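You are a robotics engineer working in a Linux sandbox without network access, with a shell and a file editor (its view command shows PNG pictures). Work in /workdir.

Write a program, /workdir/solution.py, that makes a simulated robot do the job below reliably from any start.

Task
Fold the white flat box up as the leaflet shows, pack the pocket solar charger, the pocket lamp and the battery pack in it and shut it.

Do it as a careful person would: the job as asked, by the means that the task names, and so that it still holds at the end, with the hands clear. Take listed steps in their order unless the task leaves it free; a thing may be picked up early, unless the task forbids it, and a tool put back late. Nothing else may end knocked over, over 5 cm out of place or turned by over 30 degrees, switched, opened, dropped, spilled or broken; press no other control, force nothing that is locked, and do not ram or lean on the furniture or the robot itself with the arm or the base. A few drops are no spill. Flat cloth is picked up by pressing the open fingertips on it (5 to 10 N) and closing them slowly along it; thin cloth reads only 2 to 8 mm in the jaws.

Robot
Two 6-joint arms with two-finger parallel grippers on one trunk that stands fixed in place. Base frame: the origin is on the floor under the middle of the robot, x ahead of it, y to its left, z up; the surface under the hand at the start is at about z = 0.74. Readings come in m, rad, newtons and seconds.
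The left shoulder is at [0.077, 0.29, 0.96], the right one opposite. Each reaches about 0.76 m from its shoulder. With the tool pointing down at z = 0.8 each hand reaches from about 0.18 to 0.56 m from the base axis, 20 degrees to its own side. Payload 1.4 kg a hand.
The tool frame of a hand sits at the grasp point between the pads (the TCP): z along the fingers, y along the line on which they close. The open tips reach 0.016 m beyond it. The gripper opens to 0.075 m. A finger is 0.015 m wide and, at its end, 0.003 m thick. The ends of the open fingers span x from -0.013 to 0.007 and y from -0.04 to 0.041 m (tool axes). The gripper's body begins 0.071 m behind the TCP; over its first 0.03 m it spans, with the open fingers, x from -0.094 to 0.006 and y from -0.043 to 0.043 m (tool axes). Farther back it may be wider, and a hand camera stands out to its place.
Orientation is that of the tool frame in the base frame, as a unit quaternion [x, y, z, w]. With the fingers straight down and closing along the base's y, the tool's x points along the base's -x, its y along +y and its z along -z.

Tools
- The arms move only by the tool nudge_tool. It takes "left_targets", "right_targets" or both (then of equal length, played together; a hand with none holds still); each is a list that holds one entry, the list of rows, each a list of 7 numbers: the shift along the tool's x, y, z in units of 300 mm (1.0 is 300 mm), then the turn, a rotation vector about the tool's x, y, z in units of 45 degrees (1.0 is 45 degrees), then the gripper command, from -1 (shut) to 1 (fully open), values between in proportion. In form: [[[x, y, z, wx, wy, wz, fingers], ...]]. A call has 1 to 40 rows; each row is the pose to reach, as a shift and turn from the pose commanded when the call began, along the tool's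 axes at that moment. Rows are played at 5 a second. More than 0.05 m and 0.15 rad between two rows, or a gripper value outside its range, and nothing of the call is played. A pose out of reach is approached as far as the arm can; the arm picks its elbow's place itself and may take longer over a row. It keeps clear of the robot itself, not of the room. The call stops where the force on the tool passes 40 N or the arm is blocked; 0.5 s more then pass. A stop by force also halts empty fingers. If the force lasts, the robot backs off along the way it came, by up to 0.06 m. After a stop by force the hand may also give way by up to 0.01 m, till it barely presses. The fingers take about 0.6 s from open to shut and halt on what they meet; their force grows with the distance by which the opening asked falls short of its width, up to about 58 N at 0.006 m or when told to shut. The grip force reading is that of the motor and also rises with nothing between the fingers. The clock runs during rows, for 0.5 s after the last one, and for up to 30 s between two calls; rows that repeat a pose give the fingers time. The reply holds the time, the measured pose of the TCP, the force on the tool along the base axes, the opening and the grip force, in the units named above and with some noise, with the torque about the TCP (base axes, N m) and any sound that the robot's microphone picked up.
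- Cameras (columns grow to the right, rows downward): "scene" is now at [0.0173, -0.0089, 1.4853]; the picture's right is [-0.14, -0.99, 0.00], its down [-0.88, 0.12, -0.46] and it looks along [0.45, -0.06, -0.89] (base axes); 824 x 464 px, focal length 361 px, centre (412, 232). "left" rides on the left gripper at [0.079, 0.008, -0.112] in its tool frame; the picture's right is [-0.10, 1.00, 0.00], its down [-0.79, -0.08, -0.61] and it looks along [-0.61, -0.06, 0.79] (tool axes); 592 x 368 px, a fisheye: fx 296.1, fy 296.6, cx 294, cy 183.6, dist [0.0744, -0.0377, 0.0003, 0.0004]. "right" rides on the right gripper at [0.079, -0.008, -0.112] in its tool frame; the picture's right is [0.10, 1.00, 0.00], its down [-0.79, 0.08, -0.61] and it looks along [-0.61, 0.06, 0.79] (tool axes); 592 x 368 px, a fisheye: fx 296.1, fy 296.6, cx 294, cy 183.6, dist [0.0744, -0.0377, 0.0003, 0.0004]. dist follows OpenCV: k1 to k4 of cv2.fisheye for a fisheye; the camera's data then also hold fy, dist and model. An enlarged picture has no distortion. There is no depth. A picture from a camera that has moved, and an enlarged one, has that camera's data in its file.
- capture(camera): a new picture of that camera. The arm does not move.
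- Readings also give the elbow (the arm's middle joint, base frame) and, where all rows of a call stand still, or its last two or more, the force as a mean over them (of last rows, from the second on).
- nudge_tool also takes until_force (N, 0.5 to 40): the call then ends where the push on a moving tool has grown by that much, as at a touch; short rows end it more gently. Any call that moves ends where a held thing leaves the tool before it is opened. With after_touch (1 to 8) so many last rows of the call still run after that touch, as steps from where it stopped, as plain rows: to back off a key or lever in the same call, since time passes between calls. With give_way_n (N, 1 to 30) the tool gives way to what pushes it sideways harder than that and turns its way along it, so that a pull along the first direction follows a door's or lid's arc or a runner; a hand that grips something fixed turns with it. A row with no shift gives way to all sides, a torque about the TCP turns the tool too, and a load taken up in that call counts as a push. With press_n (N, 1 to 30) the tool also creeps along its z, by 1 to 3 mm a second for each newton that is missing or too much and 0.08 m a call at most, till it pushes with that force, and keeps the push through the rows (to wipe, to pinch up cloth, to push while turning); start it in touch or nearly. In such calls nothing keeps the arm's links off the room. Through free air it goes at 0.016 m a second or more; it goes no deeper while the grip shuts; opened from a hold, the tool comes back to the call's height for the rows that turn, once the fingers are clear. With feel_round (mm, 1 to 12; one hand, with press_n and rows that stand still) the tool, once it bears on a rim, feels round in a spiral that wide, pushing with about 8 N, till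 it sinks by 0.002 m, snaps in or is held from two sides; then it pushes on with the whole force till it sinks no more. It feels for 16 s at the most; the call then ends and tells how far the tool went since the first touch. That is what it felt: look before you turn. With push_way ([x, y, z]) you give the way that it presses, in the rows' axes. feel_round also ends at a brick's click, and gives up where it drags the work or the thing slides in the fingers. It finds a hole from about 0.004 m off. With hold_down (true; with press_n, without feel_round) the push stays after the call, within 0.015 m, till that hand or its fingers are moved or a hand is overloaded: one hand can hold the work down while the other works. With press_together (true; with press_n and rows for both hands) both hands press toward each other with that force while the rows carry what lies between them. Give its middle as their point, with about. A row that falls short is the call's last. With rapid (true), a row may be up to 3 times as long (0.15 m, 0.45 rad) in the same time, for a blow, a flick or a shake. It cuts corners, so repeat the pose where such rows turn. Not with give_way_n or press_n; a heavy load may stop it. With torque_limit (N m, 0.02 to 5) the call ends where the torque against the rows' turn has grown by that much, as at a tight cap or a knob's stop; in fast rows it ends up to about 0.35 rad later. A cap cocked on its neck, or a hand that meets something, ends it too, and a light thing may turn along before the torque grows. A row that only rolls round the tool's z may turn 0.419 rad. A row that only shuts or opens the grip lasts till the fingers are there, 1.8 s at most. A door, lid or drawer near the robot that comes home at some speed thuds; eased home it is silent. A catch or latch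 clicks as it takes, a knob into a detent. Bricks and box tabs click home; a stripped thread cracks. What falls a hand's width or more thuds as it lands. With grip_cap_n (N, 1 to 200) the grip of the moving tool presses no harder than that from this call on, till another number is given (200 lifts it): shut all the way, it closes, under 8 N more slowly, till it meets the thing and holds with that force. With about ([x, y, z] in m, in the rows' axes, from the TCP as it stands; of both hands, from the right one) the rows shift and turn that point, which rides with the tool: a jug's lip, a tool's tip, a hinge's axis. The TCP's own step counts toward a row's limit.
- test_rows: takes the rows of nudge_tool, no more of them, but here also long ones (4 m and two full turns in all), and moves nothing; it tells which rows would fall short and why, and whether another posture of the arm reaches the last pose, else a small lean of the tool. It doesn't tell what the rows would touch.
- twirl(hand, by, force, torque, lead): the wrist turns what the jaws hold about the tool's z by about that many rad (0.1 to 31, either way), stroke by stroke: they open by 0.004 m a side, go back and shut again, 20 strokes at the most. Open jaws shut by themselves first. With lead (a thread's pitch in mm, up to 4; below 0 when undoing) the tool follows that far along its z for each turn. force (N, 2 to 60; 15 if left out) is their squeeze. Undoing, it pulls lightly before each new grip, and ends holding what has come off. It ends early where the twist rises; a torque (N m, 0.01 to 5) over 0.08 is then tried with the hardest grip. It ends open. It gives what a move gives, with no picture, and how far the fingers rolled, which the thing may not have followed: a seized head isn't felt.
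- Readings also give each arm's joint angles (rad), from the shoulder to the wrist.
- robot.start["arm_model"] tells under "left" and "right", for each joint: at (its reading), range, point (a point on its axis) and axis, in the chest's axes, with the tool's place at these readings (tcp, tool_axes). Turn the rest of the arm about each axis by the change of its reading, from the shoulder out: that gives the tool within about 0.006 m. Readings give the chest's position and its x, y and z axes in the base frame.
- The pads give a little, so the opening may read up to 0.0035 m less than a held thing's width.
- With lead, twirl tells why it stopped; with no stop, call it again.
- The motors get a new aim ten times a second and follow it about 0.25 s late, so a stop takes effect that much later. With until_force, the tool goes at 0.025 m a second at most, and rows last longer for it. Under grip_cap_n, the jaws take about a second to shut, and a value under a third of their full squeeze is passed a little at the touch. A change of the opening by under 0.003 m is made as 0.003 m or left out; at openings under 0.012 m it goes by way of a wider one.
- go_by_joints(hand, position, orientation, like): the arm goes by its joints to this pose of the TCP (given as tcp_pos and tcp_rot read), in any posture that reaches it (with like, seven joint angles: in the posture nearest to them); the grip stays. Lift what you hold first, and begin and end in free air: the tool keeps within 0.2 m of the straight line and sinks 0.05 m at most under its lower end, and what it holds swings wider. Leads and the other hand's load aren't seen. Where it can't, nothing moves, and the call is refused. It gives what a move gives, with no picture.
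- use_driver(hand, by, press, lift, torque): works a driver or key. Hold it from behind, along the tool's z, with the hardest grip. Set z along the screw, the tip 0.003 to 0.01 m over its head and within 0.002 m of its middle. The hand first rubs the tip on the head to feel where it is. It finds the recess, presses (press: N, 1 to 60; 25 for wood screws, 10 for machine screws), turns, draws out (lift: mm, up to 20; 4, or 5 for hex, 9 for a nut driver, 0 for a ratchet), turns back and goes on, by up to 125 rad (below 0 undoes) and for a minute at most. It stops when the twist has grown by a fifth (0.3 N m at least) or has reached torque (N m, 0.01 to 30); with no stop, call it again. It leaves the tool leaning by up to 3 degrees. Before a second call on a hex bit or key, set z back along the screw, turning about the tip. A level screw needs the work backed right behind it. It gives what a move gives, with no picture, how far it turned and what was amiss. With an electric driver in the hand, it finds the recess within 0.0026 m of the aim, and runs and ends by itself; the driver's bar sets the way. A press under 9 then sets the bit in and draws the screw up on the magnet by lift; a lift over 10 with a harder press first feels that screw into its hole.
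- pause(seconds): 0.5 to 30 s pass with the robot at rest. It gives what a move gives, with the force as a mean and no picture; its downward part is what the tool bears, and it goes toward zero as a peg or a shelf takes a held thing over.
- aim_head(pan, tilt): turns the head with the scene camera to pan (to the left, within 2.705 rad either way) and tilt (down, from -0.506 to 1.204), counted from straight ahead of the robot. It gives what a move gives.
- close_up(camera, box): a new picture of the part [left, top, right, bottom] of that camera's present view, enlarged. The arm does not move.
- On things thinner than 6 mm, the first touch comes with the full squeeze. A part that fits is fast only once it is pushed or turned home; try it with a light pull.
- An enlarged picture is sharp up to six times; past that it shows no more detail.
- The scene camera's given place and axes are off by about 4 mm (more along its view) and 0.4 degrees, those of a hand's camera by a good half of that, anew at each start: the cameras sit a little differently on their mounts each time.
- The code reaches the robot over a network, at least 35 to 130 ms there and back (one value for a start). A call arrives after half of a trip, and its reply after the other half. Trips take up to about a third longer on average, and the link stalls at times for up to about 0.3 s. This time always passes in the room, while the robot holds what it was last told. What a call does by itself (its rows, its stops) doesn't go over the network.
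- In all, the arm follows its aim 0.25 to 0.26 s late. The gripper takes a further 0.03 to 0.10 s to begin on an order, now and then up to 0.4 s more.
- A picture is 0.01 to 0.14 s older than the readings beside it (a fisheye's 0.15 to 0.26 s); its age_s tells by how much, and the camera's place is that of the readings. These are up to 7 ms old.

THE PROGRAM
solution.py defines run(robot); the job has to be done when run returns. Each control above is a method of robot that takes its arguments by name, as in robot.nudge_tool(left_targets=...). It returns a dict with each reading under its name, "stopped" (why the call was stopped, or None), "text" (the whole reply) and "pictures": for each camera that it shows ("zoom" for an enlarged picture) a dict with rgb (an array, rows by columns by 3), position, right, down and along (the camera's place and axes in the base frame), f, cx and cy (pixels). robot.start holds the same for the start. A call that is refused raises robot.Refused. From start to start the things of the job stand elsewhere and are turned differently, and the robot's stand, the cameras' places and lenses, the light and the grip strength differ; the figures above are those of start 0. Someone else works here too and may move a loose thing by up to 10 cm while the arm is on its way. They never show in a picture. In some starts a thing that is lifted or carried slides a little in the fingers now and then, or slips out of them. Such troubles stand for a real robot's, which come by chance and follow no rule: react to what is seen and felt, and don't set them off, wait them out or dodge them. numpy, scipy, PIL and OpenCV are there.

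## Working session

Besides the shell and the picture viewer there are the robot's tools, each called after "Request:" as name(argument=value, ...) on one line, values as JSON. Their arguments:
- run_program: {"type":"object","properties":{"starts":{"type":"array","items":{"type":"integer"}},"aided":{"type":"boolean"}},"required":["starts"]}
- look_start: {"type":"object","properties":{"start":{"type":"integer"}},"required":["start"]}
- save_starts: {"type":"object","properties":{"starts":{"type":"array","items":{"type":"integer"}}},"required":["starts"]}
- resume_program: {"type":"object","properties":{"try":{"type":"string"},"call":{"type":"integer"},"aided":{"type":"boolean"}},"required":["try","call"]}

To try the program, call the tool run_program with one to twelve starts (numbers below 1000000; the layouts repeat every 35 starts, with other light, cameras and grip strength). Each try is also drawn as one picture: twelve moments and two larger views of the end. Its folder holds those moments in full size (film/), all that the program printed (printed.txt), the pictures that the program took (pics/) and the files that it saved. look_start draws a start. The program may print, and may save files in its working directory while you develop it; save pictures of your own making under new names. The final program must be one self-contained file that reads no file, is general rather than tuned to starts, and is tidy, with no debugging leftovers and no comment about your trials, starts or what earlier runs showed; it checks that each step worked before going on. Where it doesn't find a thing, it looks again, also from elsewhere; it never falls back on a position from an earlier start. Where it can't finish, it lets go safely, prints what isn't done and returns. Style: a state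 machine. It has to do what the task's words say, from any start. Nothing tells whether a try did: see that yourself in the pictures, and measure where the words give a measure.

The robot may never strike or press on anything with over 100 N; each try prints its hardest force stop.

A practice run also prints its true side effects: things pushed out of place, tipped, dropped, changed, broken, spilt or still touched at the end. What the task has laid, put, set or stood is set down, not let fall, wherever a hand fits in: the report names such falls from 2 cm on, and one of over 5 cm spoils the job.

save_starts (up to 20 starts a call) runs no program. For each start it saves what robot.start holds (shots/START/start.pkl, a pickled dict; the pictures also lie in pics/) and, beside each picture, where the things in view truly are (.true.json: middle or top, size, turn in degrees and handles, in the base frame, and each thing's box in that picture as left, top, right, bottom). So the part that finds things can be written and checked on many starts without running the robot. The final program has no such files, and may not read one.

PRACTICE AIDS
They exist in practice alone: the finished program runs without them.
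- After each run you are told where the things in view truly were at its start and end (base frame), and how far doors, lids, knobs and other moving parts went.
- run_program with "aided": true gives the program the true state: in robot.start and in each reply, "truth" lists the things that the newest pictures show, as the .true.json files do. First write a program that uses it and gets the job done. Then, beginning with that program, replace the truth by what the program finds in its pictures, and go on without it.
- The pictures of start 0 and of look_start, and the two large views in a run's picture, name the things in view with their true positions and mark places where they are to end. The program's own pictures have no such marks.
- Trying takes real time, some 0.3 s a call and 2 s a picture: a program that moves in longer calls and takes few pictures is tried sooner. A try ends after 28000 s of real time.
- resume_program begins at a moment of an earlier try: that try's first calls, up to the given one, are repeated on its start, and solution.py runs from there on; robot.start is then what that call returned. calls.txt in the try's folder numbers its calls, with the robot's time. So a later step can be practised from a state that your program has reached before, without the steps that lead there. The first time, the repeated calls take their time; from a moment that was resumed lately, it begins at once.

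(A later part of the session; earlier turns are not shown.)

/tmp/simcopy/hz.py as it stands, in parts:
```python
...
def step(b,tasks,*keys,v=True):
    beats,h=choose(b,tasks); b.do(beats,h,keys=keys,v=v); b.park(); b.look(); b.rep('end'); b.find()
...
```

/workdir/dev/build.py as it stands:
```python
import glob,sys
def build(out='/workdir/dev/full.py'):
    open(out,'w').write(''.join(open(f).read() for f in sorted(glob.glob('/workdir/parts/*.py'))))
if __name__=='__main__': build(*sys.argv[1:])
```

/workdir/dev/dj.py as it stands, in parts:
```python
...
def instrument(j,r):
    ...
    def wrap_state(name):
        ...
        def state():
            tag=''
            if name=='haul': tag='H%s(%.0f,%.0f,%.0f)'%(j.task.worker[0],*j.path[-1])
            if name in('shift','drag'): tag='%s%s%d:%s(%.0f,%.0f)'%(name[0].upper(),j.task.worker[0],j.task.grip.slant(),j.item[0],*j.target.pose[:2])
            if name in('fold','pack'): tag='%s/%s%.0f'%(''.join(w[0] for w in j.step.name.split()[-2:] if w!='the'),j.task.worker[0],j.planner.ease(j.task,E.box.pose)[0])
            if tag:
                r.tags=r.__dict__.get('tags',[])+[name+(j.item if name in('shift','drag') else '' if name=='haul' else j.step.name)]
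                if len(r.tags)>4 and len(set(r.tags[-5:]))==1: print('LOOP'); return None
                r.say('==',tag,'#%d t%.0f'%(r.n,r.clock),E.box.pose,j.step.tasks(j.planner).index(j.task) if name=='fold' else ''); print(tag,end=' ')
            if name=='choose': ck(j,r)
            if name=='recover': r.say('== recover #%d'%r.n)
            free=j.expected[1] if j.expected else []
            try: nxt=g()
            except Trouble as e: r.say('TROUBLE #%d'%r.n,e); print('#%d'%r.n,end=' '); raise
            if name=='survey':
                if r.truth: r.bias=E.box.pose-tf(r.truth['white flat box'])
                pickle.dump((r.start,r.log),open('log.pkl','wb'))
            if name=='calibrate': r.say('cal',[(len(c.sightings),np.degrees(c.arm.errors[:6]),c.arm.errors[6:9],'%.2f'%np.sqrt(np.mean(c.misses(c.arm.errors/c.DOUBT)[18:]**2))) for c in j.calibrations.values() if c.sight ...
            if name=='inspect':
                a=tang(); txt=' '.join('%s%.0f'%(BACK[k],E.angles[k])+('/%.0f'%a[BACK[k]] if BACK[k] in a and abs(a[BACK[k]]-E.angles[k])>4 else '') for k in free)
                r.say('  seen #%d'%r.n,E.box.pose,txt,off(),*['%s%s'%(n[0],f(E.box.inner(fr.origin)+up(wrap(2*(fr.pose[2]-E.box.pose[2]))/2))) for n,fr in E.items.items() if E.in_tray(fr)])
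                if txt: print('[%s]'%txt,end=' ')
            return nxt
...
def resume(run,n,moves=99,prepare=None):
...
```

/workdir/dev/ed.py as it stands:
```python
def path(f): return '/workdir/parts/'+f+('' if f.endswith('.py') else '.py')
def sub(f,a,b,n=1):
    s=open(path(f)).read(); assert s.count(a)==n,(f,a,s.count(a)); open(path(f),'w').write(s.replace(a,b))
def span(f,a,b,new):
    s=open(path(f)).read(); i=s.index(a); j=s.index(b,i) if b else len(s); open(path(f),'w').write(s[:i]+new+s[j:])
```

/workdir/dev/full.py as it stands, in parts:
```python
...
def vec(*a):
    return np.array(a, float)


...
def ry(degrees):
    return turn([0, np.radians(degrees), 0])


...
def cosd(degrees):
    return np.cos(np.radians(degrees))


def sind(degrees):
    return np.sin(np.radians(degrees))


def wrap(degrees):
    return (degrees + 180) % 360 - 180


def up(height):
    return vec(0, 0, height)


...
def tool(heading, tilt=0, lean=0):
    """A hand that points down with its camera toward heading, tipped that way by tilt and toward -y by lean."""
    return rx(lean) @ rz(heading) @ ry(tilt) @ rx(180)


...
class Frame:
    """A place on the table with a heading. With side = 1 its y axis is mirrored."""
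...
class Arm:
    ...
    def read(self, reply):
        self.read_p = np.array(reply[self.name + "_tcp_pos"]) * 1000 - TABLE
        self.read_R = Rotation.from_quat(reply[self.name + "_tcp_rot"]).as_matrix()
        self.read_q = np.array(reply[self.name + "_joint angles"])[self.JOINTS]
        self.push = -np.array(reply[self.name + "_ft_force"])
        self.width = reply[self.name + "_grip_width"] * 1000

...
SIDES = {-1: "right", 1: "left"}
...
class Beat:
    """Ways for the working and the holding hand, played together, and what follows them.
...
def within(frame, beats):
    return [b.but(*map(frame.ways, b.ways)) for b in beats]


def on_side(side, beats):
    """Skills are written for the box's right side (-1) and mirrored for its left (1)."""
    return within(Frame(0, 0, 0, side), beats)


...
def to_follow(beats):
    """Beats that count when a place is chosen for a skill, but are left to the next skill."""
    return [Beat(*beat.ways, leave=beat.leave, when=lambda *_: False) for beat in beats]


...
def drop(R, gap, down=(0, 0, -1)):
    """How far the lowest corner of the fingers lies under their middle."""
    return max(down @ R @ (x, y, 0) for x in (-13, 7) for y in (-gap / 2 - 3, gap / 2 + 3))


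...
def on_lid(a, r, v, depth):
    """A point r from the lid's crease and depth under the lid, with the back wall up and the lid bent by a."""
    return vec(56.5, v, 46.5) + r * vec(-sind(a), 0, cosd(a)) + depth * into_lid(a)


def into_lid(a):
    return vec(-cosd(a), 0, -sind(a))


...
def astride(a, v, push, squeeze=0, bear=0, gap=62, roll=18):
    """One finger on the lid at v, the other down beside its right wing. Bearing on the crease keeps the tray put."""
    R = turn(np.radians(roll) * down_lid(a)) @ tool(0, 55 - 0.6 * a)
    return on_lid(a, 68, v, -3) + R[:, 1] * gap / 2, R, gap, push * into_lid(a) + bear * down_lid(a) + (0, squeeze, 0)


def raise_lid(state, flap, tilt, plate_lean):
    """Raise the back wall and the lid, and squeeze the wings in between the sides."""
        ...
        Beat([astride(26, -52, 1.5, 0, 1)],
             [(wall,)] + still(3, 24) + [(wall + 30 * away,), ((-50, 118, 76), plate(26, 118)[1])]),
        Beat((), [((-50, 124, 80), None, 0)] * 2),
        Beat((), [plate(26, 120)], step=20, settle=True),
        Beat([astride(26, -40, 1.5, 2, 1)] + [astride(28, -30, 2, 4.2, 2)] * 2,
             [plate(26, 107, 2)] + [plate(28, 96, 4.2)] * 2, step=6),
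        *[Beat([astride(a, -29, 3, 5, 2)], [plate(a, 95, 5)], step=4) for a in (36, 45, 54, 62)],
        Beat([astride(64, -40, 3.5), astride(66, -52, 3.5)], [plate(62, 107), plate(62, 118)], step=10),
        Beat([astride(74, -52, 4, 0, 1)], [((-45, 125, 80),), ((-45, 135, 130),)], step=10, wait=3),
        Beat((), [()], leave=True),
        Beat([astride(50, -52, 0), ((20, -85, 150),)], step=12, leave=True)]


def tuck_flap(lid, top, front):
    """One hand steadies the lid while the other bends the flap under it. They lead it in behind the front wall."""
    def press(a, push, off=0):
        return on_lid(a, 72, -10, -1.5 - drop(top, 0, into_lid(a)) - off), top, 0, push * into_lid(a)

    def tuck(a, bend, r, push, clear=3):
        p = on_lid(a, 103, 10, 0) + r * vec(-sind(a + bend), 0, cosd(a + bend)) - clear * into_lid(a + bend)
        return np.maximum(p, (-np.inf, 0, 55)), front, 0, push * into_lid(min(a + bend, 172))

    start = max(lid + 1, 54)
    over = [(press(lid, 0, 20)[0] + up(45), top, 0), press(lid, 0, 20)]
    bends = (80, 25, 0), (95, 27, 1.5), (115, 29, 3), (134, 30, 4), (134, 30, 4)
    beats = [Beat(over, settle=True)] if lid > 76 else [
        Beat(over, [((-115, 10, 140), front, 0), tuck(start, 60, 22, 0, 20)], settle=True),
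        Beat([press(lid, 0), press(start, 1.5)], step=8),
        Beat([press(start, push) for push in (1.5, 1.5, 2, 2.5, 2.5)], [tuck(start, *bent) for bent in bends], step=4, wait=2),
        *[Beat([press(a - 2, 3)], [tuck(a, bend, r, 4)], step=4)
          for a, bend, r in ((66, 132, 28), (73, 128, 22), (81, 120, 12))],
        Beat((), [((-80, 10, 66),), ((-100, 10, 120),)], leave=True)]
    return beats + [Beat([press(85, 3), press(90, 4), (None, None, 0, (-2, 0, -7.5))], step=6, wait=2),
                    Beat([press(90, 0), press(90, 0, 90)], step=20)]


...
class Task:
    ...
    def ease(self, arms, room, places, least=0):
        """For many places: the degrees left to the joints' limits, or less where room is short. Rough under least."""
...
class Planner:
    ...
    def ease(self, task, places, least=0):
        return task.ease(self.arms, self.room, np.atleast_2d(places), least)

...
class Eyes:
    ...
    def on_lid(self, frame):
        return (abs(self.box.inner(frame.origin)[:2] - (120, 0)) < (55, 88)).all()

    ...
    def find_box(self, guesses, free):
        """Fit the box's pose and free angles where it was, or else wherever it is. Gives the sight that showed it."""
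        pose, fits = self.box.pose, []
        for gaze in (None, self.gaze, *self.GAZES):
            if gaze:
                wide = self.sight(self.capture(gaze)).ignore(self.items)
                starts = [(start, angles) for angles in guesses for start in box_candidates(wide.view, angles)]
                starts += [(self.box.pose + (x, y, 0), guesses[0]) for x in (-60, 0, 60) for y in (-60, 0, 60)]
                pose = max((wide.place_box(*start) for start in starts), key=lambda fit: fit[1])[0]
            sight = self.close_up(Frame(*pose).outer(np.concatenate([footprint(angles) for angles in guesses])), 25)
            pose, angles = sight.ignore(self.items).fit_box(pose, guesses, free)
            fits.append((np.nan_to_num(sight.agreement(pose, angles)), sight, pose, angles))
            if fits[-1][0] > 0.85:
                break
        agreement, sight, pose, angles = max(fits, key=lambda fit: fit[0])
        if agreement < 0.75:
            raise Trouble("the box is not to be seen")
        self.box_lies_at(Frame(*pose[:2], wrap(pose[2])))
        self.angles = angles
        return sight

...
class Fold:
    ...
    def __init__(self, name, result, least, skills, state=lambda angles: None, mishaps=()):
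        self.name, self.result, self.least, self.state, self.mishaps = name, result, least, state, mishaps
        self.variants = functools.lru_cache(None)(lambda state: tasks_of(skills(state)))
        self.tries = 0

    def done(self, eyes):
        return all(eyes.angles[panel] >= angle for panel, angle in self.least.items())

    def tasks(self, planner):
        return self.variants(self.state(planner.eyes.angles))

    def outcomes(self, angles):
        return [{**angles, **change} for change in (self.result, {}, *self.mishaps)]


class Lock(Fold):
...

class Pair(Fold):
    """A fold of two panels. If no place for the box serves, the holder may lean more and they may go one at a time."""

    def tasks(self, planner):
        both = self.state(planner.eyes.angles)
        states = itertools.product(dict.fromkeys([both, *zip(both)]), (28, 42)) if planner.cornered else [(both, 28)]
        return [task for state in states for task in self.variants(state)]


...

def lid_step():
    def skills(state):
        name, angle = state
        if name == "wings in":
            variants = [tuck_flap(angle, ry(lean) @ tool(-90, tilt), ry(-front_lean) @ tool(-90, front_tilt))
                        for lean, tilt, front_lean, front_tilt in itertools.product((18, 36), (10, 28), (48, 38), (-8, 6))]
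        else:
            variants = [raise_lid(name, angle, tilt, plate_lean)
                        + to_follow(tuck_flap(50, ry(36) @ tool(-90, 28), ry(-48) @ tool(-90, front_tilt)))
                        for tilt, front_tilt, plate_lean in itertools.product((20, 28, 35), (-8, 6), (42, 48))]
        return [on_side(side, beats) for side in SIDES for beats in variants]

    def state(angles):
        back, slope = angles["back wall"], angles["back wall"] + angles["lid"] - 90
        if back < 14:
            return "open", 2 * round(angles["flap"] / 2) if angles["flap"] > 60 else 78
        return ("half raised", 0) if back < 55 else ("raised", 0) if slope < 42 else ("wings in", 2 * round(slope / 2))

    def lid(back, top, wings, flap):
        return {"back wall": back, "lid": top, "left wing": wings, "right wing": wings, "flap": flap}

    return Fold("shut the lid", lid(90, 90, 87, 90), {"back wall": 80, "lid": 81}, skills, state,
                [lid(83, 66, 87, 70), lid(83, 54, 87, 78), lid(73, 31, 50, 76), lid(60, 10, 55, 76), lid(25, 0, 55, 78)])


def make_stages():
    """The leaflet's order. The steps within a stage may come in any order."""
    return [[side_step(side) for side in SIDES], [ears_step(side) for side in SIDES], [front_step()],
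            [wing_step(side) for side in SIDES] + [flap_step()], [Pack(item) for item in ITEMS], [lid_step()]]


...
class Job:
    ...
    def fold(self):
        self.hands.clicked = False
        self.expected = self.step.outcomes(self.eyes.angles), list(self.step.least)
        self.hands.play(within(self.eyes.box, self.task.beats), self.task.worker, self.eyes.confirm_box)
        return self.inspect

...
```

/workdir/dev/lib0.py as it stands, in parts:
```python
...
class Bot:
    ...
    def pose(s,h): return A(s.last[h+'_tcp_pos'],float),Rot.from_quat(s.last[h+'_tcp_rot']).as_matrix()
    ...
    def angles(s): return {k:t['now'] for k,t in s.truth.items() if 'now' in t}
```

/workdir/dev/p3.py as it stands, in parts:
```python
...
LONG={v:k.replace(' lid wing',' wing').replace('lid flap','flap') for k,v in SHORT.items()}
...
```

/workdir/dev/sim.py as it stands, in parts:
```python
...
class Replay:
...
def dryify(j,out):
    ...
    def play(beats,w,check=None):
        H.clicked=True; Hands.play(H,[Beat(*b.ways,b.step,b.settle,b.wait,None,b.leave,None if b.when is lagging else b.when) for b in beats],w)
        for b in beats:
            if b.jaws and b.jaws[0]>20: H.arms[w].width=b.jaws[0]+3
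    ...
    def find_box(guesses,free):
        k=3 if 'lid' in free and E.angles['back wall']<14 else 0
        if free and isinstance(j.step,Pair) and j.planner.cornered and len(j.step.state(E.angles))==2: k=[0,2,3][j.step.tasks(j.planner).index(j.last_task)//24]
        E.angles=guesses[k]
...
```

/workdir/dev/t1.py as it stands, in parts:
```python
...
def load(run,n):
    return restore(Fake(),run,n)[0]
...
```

```bash
cd /workdir/dev; cat > t0.py <<'E'
from ed import *
span('20_skills','def tuck_flap(',None,'''def tuck_flap(top, front):
    """One hand steadies the lid while the other bends the flap under it. They lead it in behind the front wall.

    First a fingertip goes up along the front wall, to lift a flap that has gone down outside it.
    """
    def press(a, push, off=0):
        return on_lid(a, 72, -10, -1.5 - drop(top, 0, into_lid(a)) - off), top, 0, push * into_lid(a)

    def tuck(a, bend, r, push, clear=3):
        p = on_lid(a, 103, 10, 0) + r * vec(-sind(a + bend), 0, cosd(a + bend)) - clear * into_lid(a + bend)
        return np.maximum(p, (-np.inf, 0, 55)), front, 0, push * into_lid(min(a + bend, 172))

    bends = (80, 25, 0), (95, 27, 1.5), (115, 29, 3), (134, 30, 4), (134, 30, 4)
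    lift = [((u, 10, z), None, 0, (push, 0, 0)) for u, z, push in ((-60, 22, 0.7), (-60, 50, 0.7), (-55, 58, 0), (-51, 70, 0))]
    return [Beat([(press(46, 0, 15)[0] + up(45), top, 0), press(46, 0, 15)],
                 [((-110, 10, 130), front, 0), ((-92, 10, 22),)], settle=True),
            Beat([press(46, 0), press(55, 0)], step=8),
            Beat((), lift, step=7),
            Beat([press(55, 1.5)], [((-84, 10, 74),), tuck(55, 55, 22, 0, 14)], step=15),
            Beat([press(55, push) for push in (1.5, 1.5, 2, 2.5, 2.5)], [tuck(55, *bent) for bent in bends], step=4, wait=2),
            *[Beat([press(a - 2, 3)], [tuck(a, bend, r, 4)], step=4)
              for a, bend, r in ((66, 132, 28), (73, 128, 22), (81, 120, 12))],
            Beat((), [((-80, 10, 66),), ((-100, 10, 120),)], leave=True),
            Beat([press(85, 3), press(90, 4), (None, None, 0, (-2, 0, -7.5))], step=6, wait=3),
            Beat([press(90, 0), press(90, 0, 90)], step=20)]
''')
sub('20_skills','Beat([astride(74, -52, 4, 0, 1)],','Beat([astride(79, -52, 4, 0, 1)],')
sub('50_job','''        self.tries = 0

    def done(self, eyes):
        return all(''','''        self.tries, self.played_out = 0, False

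    def done(self, eyes):
        return all(''')
sub('50_job','''    def outcomes(self, angles):
        return [{**angles, **change} for change in (self.result, {}, *self.mishaps)]
''','''    def outcomes(self, angles):
        """The shapes that the box may have after a try, and the angles that are then to be measured."""
        return [{**angles, **change} for change in (self.result, {}, *self.mishaps)], list(self.least)
''')
sub('50_job','''class Pair(Fold):''','''class Shut(Fold):
    """The last fold. Its shapes are told apart as wholes, and only a tuck that is played out can finish it."""

    def done(self, eyes):
        return super().done(eyes) and self.played_out

    def outcomes(self, angles):
        shapes, _ = super().outcomes(angles)
        return shapes if self.state(angles) == "wings in" else shapes[1:], []


class Pair(Fold):''')
span('50_job','def lid_step():','def make_stages():','''def lid_step():
    def skills(state):
        if state == "wings in":
            variants = [tuck_flap(ry(lean) @ tool(-90, tilt), ry(-front_lean) @ tool(-90, front_tilt))
                        for lean, tilt, front_lean, front_tilt in itertools.product((18, 36), (10, 28), (48, 38), (-8, 6))]
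        else:
            variants = [raise_lid(*state, tilt, plate_lean)
                        + to_follow(tuck_flap(ry(36) @ tool(-90, 28), ry(-48) @ tool(-90, front_tilt)))
                        for tilt, front_tilt, plate_lean in itertools.product((20, 28, 35), (-8, 6), (42, 48))]
        return [on_side(side, beats) for side in SIDES for beats in variants]

    def state(angles):
        raised = angles["back wall"] + angles["lid"]
        if raised < 14:
            return "open", 2 * round(angles["flap"] / 2) if angles["flap"] > 60 else 78
        return ("half raised", 0) if raised < 55 else ("raised", 0) if raised < 130 else "wings in"

    def lid(back, top, wings, flap):
        return {"back wall": back, "lid": top, "left wing": wings, "right wing": wings, "flap": flap}

    flap_out = (90, 82, 87, 50), (90, 75, 87, 66), (90, 69, 87, 73), (84, 68, 87, 54), (84, 58, 86, 75), (88, 49, 85, 75)
    wings_out = (73, 31, 50, 76), (51, 36, 61, 74), (60, 10, 55, 76), (42, 12, 55, 76), (22, 0, 55, 78)
    return Shut("shut the lid", lid(90, 92, 87, 88), {"back wall": 88, "lid": 88}, skills, state,
                [lid(*angles) for angles in flap_out + wings_out])


''')
sub('50_job','''        self.hands.clicked = False
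        self.expected = self.step.outcomes(self.eyes.angles), list(self.step.least)
        self.hands.play(within(self.eyes.box, self.task.beats), self.task.worker, self.eyes.confirm_box)
''','''        self.hands.clicked = self.step.played_out = False
        self.expected = self.step.outcomes(self.eyes.angles)
        self.hands.play(within(self.eyes.box, self.task.beats), self.task.worker, self.eyes.confirm_box)
        self.step.played_out = True
''')
sub('40_see','''                starts += [(self.box.pose + (x, y, 0), guesses[0])''','''                starts = [start for start in starts
                          if start[1]["back wall"] < 55 or cosd(start[0][2] - self.box.pose[2]) > 0]
                starts += [(self.box.pose + (x, y, 0), guesses[0])''')
s=open('sim.py').read()
s=s.replace("k=3 if 'lid' in free and E.angles['back wall']<14 else 0","k=3 if len(guesses)>9 and E.angles['back wall']<14 else 0")
open('sim.py','w').write(s)
s=open('dj.py').read()
s=s.replace("free=j.expected[1] if j.expected else []","free=(j.expected[1] or ['back wall','lid','flap']) if j.expected else []")
open('dj.py','w').write(s)
E
python3 t0.py; ./fullrun.sh; cat fullrun.sh; cd /workdir/dev; cat > t2.py <<'E'
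from t1 import *
for run,ns in (('176_start176',(414,476)),('176_start175',(424,499)),('176_start178',(518,551)),('167_start159',(439,)),('160_start144',(473,)),('153_start153',(587,))):
  for n in ns:
    j=load(run,n); st=j.stages[-1][0]; T=st.tasks(j.planner); e=[j.planner.ease(t,j.eyes.box.pose,-15)[0] for t in T]
    print(run,n,st.state(j.eyes.angles),np.argmax(e),np.sort(e)[::-1][:6].round(1))
E
python3 t2.py; grep -n "k in free" dj.py; python3 -c "from p3 import LONG; print(LONG)"
```

```text
<function run at 0x7f18c5173880>
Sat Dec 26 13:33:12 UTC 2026
#!/bin/bash
cd /workdir; python3 dev/build.py; printf "import sys; sys.path.insert(0,'/workdir/dev')\nfrom dj import *\n" > solution.py; python3 -c "import solution; print(solution.run)"; date
176_start176 414 ('open', 78) 24 [4.4 4.4 4.4 4.4 4.4 4.4]
176_start176 476 wings in 60 [6.  5.3 4.9 4.2 2.8 2.8]
176_start175 424 ('open', 80) 1 [ 2.8  2.8  1.   1.  -1.3 -1.3]
176_start175 499 wings in 29 [6.  5.3 4.9 4.4 4.4 4.4]
176_start178 518 ('open', 80) 17 [ 2.9  2.9  2.9  2.9 -8.8 -8.8]
176_start178 551 wings in 25 [6.3 6.  6.  5.6 5.6 5.3]
167_start159 439 wings in 56 [6.3 6.  6.  5.6 5.6 5.3]
160_start144 473 wings in 56 [6.3 6.  6.  5.6 5.6 5.3]
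153_start153 587 wings in 25 [6.3 6.  6.  5.6 5.6 5.3]
68:                a=tang(); txt=' '.join('%s%.0f'%(BACK[k],E.angles[k])+('/%.0f'%a[BACK[k]] if BACK[k] in a and abs(a[BACK[k]]-E.angles[k])>4 else '') for k in free)
{'rs': 'right side', 'ls': 'left side', 'rfe': 'right front ear', 'lfe': 'left front ear', 'rbe': 'right back ear', 'lbe': 'left back ear', 'fw': 'front wall', 'wt': 'wall top', 'iw': 'inner wall', 'bw': 'back wall', 'lid': 'lid', 'rw': 'right wing', 'lw': 'left wing', 'fl': 'flap'}
```

```bash
cd /workdir; cat > solution.py <<'E'
import sys; sys.path.insert(0,'/workdir/dev')
from dj import *
def unflip(j,r):
    b=j.eyes.box; j.eyes.box=Frame(*b.pose[:2],wrap(b.pose[2]+180)); j.eyes.angles.update({'back wall':90,'lid':82,'flap':50})
def run(robot):
    t=robot.start['clock']; print('clock',t)
    if t<900: resume('176_start176',414)(robot)
    elif t<1010: resume('176_start176',476)(robot)
    else: resume('176_start176',497,prepare=unflip)(robot)
E
```

```text
(no output)
```

Request:
resume_program(try="176_start176", call=414, aided=true)

```text
start 176: the program ran to its end; ended at 976 s after 55 calls; force stops 0; side effects: none; picture: runs/177_start176/film.png
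truly, at the start (base frame, m): white flat box middle [0.478, -0.026, 0.741], turned -96.0 degrees; pocket solar charger middle [0.323, 0.115, 0.748], turned -90.0 degrees; white flat box inside top [0.48, -0.026, 0.743], turned -96.0 degrees; pocket lamp middle [0.53, 0.168, 0.749], turned -122.0 degrees; battery pack middle [0.634, 0.125, 0.749], turned -157.0 degrees; white flat box left front ear middle [0.41, 0.102, 0.741], turned to -0.0 degrees (shut 90.0, open 0.0); white flat box inner wall middle [0.349, -0.011, 0.741], turned to -0.0 degrees (shut 90.0, open 0.0); white flat box right front ear middle [0.384, -0.135, 0.741], turned to -0.0 degrees (shut 90.0, open 0.0); white flat box wall top middle [0.374, -0.014, 0.741], turned to -0.0 degrees (shut 90.0, open 0.0); white flat box front wall middle [0.4, -0.017, 0.741], turned to -0.0 degrees (shut 90.0, open 0.0); white flat box left side middle [0.492, 0.093, 0.741], turned to 0.0 degrees (shut 90.0, open 0.0); white flat box right side middle [0.465, -0.144, 0.741], turned to 0.0 degrees (shut 90.0, open 0.0); white flat box left back ear middle [0.57, 0.084, 0.741], turned to 0.0 degrees (shut 90.0, open 0.0); white flat box right back ear middle [0.543, -0.152, 0.741], turned to 0.0 degrees (shut 90.0, open 0.0); white flat box back wall middle [0.557, -0.034, 0.741], turned to -0.0 degrees (shut 90.0, open 0.0); white flat box left lid wing middle [0.645, 0.065, 0.741], turned to 0.0 degrees (shut 90.0, open 0.0)
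truly, at the end (base frame, m): white flat box middle [0.359, -0.07, 0.741], turned -37.0 degrees; pocket solar charger middle [0.403, -0.096, 0.751], turned -35.0 degrees; white flat box inside top [0.36, -0.068, 0.743], turned -37.0 degrees; pocket lamp middle [0.358, -0.064, 0.752], turned 143.0 degrees; battery pack middle [0.323, -0.034, 0.752], turned 143.0 degrees; yellow plug middle [0.387, -0.727, 0.746], turned 0.0 degrees; box leaflet middle [0.6, -0.428, 0.873], turned -83.0 degrees; white flat box right front ear middle [0.381, -0.153, 0.764], turned to 89.6 degrees (shut 90.0, open 0.0); white plug middle [0.447, -0.747, 0.746], turned 0.0 degrees; white flat box wall top middle [0.327, -0.112, 0.787], turned to 86.2 degrees (shut 90.0, open 0.0); white flat box front wall middle [0.325, -0.115, 0.764], turned to 89.4 degrees (shut 90.0, open 0.0); blue plug middle [0.417, -0.792, 0.746], turned 0.0 degrees; white flat box inner wall middle [0.329, -0.109, 0.765], turned to 92.9 degrees (shut 90.0, open 0.0); white flat box lid flap middle [0.332, -0.106, 0.763], turned to 85.7 degrees (shut 90.0, open 0.0); white flat box right side middle [0.436, -0.128, 0.764], turned to 89.8 degrees (shut 90.0, open 0.0); white flat box right lid wing middle [0.436, -0.122, 0.768], turned to 87.6 degrees (shut 90.0, open 0.0)
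truly, parts that move: white flat box left front ear turns from 90 (shut) to 0 (open) degrees: -0 at the start, -22.3 to 151.9 on the way, 89.6 at the end; white flat box inner wall turns from 90 (shut) to 0 (open) degrees: -0 at the start, -0 to 103.7 on the way, 92.9 at the end; white flat box right front ear turns from 90 (shut) to 0 (open) degrees: -0 at the start, -21.4 to 152.5 on the way, 89.6 at the end; white flat box wall top turns from 90 (shut) to 0 (open) degrees: -0 at the start, -0 to 98.4 on the way, 86.2 at the end; white flat box front wall turns from 90 (shut) to 0 (open) degrees: -0 at the start, -0.5 to 91.1 on the way, 89.4 at the end; white flat box left side turns from 90 (shut) to 0 (open) degrees: 0 at the start, -0.3 to 144.2 on the way, 89.6 at the end; white flat box right side turns from 90 (shut) to 0 (open) degrees: 0 at the start, 0 to 143.8 on the way, 89.8 at the end; white flat box left back ear turns from 90 (shut) to 0 (open) degrees: 0 at the start, -22.2 to 151.3 on the way, 91.3 at the end
clock 851.4
l/l4 [bw90 lid69 fl73] l/l6 [bw90 lid92 fl88] The box is folded, packed and shut.
t973
```

Request:
resume_program(try="176_start176", call=476, aided=true)

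```text
start 176: the program ran to its end; ended at 1041 s after 22 calls; force stops 0; side effects: none; picture: runs/178_start176/film.png
truly, at the start (base frame, m): white flat box middle [0.478, -0.026, 0.741], turned -96.0 degrees; pocket solar charger middle [0.323, 0.115, 0.748], turned -90.0 degrees; white flat box inside top [0.48, -0.026, 0.743], turned -96.0 degrees; pocket lamp middle [0.53, 0.168, 0.749], turned -122.0 degrees; battery pack middle [0.634, 0.125, 0.749], turned -157.0 degrees; white flat box left front ear middle [0.41, 0.102, 0.741], turned to -0.0 degrees (shut 90.0, open 0.0); white flat box inner wall middle [0.349, -0.011, 0.741], turned to -0.0 degrees (shut 90.0, open 0.0); white flat box right front ear middle [0.384, -0.135, 0.741], turned to -0.0 degrees (shut 90.0, open 0.0); white flat box wall top middle [0.374, -0.014, 0.741], turned to -0.0 degrees (shut 90.0, open 0.0); white flat box front wall middle [0.4, -0.017, 0.741], turned to -0.0 degrees (shut 90.0, open 0.0); white flat box left side middle [0.492, 0.093, 0.741], turned to 0.0 degrees (shut 90.0, open 0.0); white flat box right side middle [0.465, -0.144, 0.741], turned to 0.0 degrees (shut 90.0, open 0.0); white flat box left back ear middle [0.57, 0.084, 0.741], turned to 0.0 degrees (shut 90.0, open 0.0); white flat box right back ear middle [0.543, -0.152, 0.741], turned to 0.0 degrees (shut 90.0, open 0.0); white flat box back wall middle [0.557, -0.034, 0.741], turned to -0.0 degrees (shut 90.0, open 0.0); white flat box left lid wing middle [0.645, 0.065, 0.741], turned to 0.0 degrees (shut 90.0, open 0.0)
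truly, at the end (base frame, m): white flat box middle [0.354, -0.07, 0.741], turned -37.0 degrees; white flat box inside top [0.355, -0.068, 0.743], turned -37.0 degrees; box leaflet middle [0.6, -0.428, 0.873], turned -83.0 degrees; white plug middle [0.447, -0.747, 0.746], turned 0.0 degrees; white flat box wall top middle [0.322, -0.112, 0.787], turned to 86.2 degrees (shut 90.0, open 0.0); white flat box front wall middle [0.32, -0.115, 0.764], turned to 89.4 degrees (shut 90.0, open 0.0); white flat box inner wall middle [0.324, -0.109, 0.765], turned to 92.9 degrees (shut 90.0, open 0.0); white flat box lid flap middle [0.327, -0.106, 0.762], turned to 85.4 degrees (shut 90.0, open 0.0); white flat box right side middle [0.431, -0.128, 0.764], turned to 90.4 degrees (shut 90.0, open 0.0); white flat box right lid wing middle [0.431, -0.122, 0.767], turned to 87.7 degrees (shut 90.0, open 0.0)
truly, parts that move: white flat box left front ear turns from 90 (shut) to 0 (open) degrees: -0 at the start, -0 to 89.6 on the way, 89.6 at the end; white flat box inner wall turns from 90 (shut) to 0 (open) degrees: -0 at the start, -0 to 92.9 on the way, 92.9 at the end; white flat box right front ear turns from 90 (shut) to 0 (open) degrees: -0 at the start, -0 to -0 on the way, -0 at the end; white flat box wall top turns from 90 (shut) to 0 (open) degrees: -0 at the start, -0 to 86.2 on the way, 86.2 at the end; white flat box front wall turns from 90 (shut) to 0 (open) degrees: -0 at the start, -0 to 89.4 on the way, 89.4 at the end; white flat box left side turns from 90 (shut) to 0 (open) degrees: 0 at the start, 0 to 90.8 on the way, 90.5 at the end; white flat box right side turns from 90 (shut) to 0 (open) degrees: 0 at the start, 0 to 90.7 on the way, 90.4 at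 the end; white flat box left back ear turns from 90 (shut) to 0 (open) degrees: 0 at the start, 0 to 92.6 on the way, 89.5 at the end
clock 991.2
l/l6 [bw90 lid92 fl88] The box is folded, packed and shut.
t1037
```

Request:
resume_program(try="176_start176", call=497, aided=true)

```text
start 176: the program ran to its end; ended at 1085 s after 22 calls; force stops 0; side effects: none; picture: runs/179_start176/film.png
truly, at the start (base frame, m): white flat box middle [0.478, -0.026, 0.741], turned -96.0 degrees; pocket solar charger middle [0.323, 0.115, 0.748], turned -90.0 degrees; white flat box inside top [0.48, -0.026, 0.743], turned -96.0 degrees; pocket lamp middle [0.53, 0.168, 0.749], turned -122.0 degrees; battery pack middle [0.634, 0.125, 0.749], turned -157.0 degrees; white flat box left front ear middle [0.41, 0.102, 0.741], turned to -0.0 degrees (shut 90.0, open 0.0); white flat box inner wall middle [0.349, -0.011, 0.741], turned to -0.0 degrees (shut 90.0, open 0.0); white flat box right front ear middle [0.384, -0.135, 0.741], turned to -0.0 degrees (shut 90.0, open 0.0); white flat box wall top middle [0.374, -0.014, 0.741], turned to -0.0 degrees (shut 90.0, open 0.0); white flat box front wall middle [0.4, -0.017, 0.741], turned to -0.0 degrees (shut 90.0, open 0.0); white flat box left side middle [0.492, 0.093, 0.741], turned to 0.0 degrees (shut 90.0, open 0.0); white flat box right side middle [0.465, -0.144, 0.741], turned to 0.0 degrees (shut 90.0, open 0.0); white flat box left back ear middle [0.57, 0.084, 0.741], turned to 0.0 degrees (shut 90.0, open 0.0); white flat box right back ear middle [0.543, -0.152, 0.741], turned to 0.0 degrees (shut 90.0, open 0.0); white flat box back wall middle [0.557, -0.034, 0.741], turned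 to -0.0 degrees (shut 90.0, open 0.0); white flat box left lid wing middle [0.645, 0.065, 0.741], turned to 0.0 degrees (shut 90.0, open 0.0)
truly, at the end (base frame, m): white flat box middle [0.364, -0.059, 0.741], turned -30.0 degrees; white flat box inside top [0.364, -0.057, 0.743], turned -30.0 degrees; box leaflet middle [0.6, -0.428, 0.873], turned -83.0 degrees; white plug middle [0.447, -0.747, 0.746], turned 0.0 degrees; white flat box wall top middle [0.337, -0.105, 0.787], turned to 86.1 degrees (shut 90.0, open 0.0); white flat box front wall middle [0.335, -0.108, 0.764], turned to 89.4 degrees (shut 90.0, open 0.0); white flat box inner wall middle [0.339, -0.102, 0.765], turned to 93.0 degrees (shut 90.0, open 0.0); white flat box lid flap middle [0.341, -0.098, 0.762], turned to 83.8 degrees (shut 90.0, open 0.0); white flat box left front ear middle [0.278, -0.071, 0.764], turned to 89.6 degrees (shut 90.0, open 0.0)
truly, parts that move: white flat box left front ear turns from 90 (shut) to 0 (open) degrees: -0 at the start, -0 to 89.6 on the way, 89.6 at the end; white flat box inner wall turns from 90 (shut) to 0 (open) degrees: -0 at the start, -0 to 93 on the way, 93 at the end; white flat box right front ear turns from 90 (shut) to 0 (open) degrees: -0 at the start, -0 to -0 on the way, -0 at the end; white flat box wall top turns from 90 (shut) to 0 (open) degrees: -0 at the start, -0 to 86.2 on the way, 86.1 at the end; white flat box front wall turns from 90 (shut) to 0 (open) degrees: -0 at the start, -0 to 90.6 on the way, 89.4 at the end; white flat box left side turns from 90 (shut) to 0 (open) degrees: 0 at the start, 0 to 90.6 on the way, 90.4 at the end; white flat box right side turns from 90 (shut) to 0 (open) degrees: 0 at the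 start, 0 to 90.6 on the way, 90.4 at the end; white flat box left back ear turns from 90 (shut) to 0 (open) degrees: 0 at the start, 0 to 89.5 on the way, 89.4 at the end
clock 1036.1
l/l6 [bw90 lid92 fl88/84] The box is folded, packed and shut.
t1081
```

```bash
cd /workdir; for r in 177 178 179; do sed -E 's/ w[0-9.]+//g' runs/${r}_start176/trace.txt | tail -n +1 | awk 'NR<2 || !/^  [0-9] #4[12]/' | cut -c1-130 | tail -28; done
```

```text
  9 #431 l(27 82 101) F(-1 0 0) r(-49 -126 81) F(-0 1 0)  
  10 #434 l(27 82 101) F(-1 -1 -1) r(15 -121 97) F(-1 0 1)  
  11 #435 l(25 61 99) F(-2 -4 -2) r(5 -89 90) F(1 6 -2) lw 99 rw 105 
  12 #436 l(19 60 94) F(-2 -5 -4) r(-3 -88 83) F(4 5 -3) lid 30 
  13 #437 l(15 60 89) F(-3 -7 -5) r(-10 -87 76) F(4 4 -3) lid 38 
  14 #438 l(15 59 82) F(-3 -6 -2) r(-13 -87 67) F(2 4 -3) lw 102 lid 52 
  15 #439 l(14 59 76) F(-3 -6 -5) r(-17 -86 59) F(6 3 -3) lid 61 
  16 #440 l(-7 75 69) F(-2 0 -2) r(-8 -120 63) F(-1 1 0) lw 86 rw 88 lid 58 box(-4 3 2|0)
  17 #442 l(-11 76 55) F(-1 0 -3) r(-45 -136 129) F(-0 1 -0) lid 71 box(-4 3 2|0)
  18 #444 l(-11 76 55) F(-0 1 -2)  box(-4 3 2|0)
  19 #446   box(-4 3 2|0)
  agree #447 0.96
  seen #447 [362.5 -66.5  52.3] bw90 lid69 fl73  s(4 -52 2) l(4 2 3) b(9 46 -0)
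== l/l6 #447 t926 [362.5 -66.5  52.3] 60
  agree #453 0.95
  0 #453 l(18 10 110) F(1 1 -0) r(-92 -10 21) F(0 -0 0)  
  1 #454 l(3 8 93) F(-1 1 1) r(-92 -11 21) F(-0 0 -1)  
  2 #455 l(3 9 92) F(-0 0 -1) r(-50 -12 71) F(0 0 0) bw 84 lid 61 
  3 #456 l(1 9 91) F(-1 1 -1) r(-53 -10 113) F(1 1 0)  
  4 #458 l(1 10 89) F(-1 0 -3) r(-24 -13 79) F(3 0 -1) lid 65 fl 125 
  5 #459 l(-2 10 84) F(-1 1 -4) r(-26 -15 66) F(1 1 1) lid 68 fl 127 
  6 #460 l(-6 10 78) F(-1 -1 -4) r(-31 -15 60) F(2 -0 0) lid 72 fl 122 
  7 #461 l(-10 10 69) F(-1 0 -4) r(-40 -16 57) F(1 0 1) lid 79 fl 106 
  8 #463 l(-10 10 68) F(-1 -1 -3) fl 93 
  9 #465 l(-15 14 45) F(-1 1 -4) bw 89 lid 94 fl 86 
  10 #466 l(-13 10 141) F(-1 -0 1)  
  agree #468 0.96
  seen #468 [364.  -64.5  53. ] bw90 lid92 fl88  s(4 -52 2) l(4 2 3) b(9 46 -0)
== l/l6 #476 t991 [359.  -68.5  52.3] 60
  agree #482 0.93
  0 #482 l(19 10 109) F(-0 -0 0) r(-93 -8 21) F(-0 1 -0) lfe 90 iw 93 rfe 90 wt 86 fw 89 ls 91 rs 91 lbe 90 rbe 90 bw 90 lw 88 rw 
  1 #483 l(2 9 94) F(-0 -1 -1) r(-93 -10 21) F(0 -0 -0)  
  2 #484 l(2 9 95) F(-0 -0 -1) r(-51 -13 72) F(1 -0 1) bw 84 lid 60 
  3 #485 l(2 9 94) F(-1 0 -0) r(-52 -12 114) F(0 -0 1)  
  4 #487 l(2 9 92) F(-3 -0 -3) r(-22 -15 80) F(4 0 1) lid 64 fl 124 
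  5 #488 l(-2 10 88) F(-2 0 -3) r(-24 -16 68) F(2 0 1) lid 66 fl 127 
  6 #489 l(-7 10 81) F(-2 -0 -5) r(-31 -16 60) F(2 0 1) lid 71 fl 120 
  7 #490 l(-11 10 72) F(-1 1 -3) r(-38 -15 60) F(2 2 2) lid 77 fl 107 
  8 #492 l(-11 10 71) F(-0 0 -3) fl 93 
  9 #494 l(-15 18 43) F(-1 1 -6) bw 89 lid 95 fl 85 box(2 3 0|0)
  10 #495 l(-15 10 145) F(-1 -2 1)  box(2 3 0|0)
  agree #497 0.96
  seen #497 [359. -65.  53.] bw90 lid92 fl88  s(4 -52 2) l(4 2 3) b(9 46 -0)
== l/l6 #497 t1036 [368.  -56.   59.5] 56
  agree #503 0.89
  0 #503 l(19 11 109) F(-0 -1 0) r(-92 -10 22) F(0 -0 -0) lfe 90 iw 93 rfe 90 wt 86 fw 89 ls 90 rs 90 lbe 90 rbe 90 bw 90 lw 88 rw
  1 #504 l(3 9 95) F(0 -1 -1) r(-92 -10 22) F(-0 -0 0)  
  2 #505 l(3 9 95) F(0 -1 -2) r(-51 -10 69) F(1 -1 0) bw 81 lid 63 fl 58 
  3 #506 l(2 10 95) F(0 1 -1) r(-52 -9 111) F(-0 -1 0)  
  4 #508 l(1 10 94) F(-3 -1 -2) r(-24 -12 78) F(3 -1 -0) fl 119 
  5 #509 l(-3 10 90) F(-0 -0 -3) r(-28 -13 65) F(2 -0 -0) lid 66 
  6 #510 l(-8 10 81) F(-0 -0 -3) r(-33 -12 57) F(2 -0 -0) bw 84 lid 72 
  7 #511 l(-13 10 71) F(-1 -1 -5) r(-40 -11 56) F(1 -0 1) lid 78 fl 104 
  8 #513 l(-13 10 70) F(-0 1 -3) fl 93 
  9 #515 l(-14 19 43) F(-1 1 -4) bw 88 lid 96 fl 84 
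  10 #516 l(-14 10 145) F(1 -0 1)  
  agree #518 0.93
  seen #518 [368.5 -53.   60.1] bw90 lid92 fl88/84  s(-4 52 2) l(-4 -2 3) b(-9 -46 -0)
```

```bash
cd /workdir; dev/fullrun.sh
```

```text
<function run at 0x7f5733373880>
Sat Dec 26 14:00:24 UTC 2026
```

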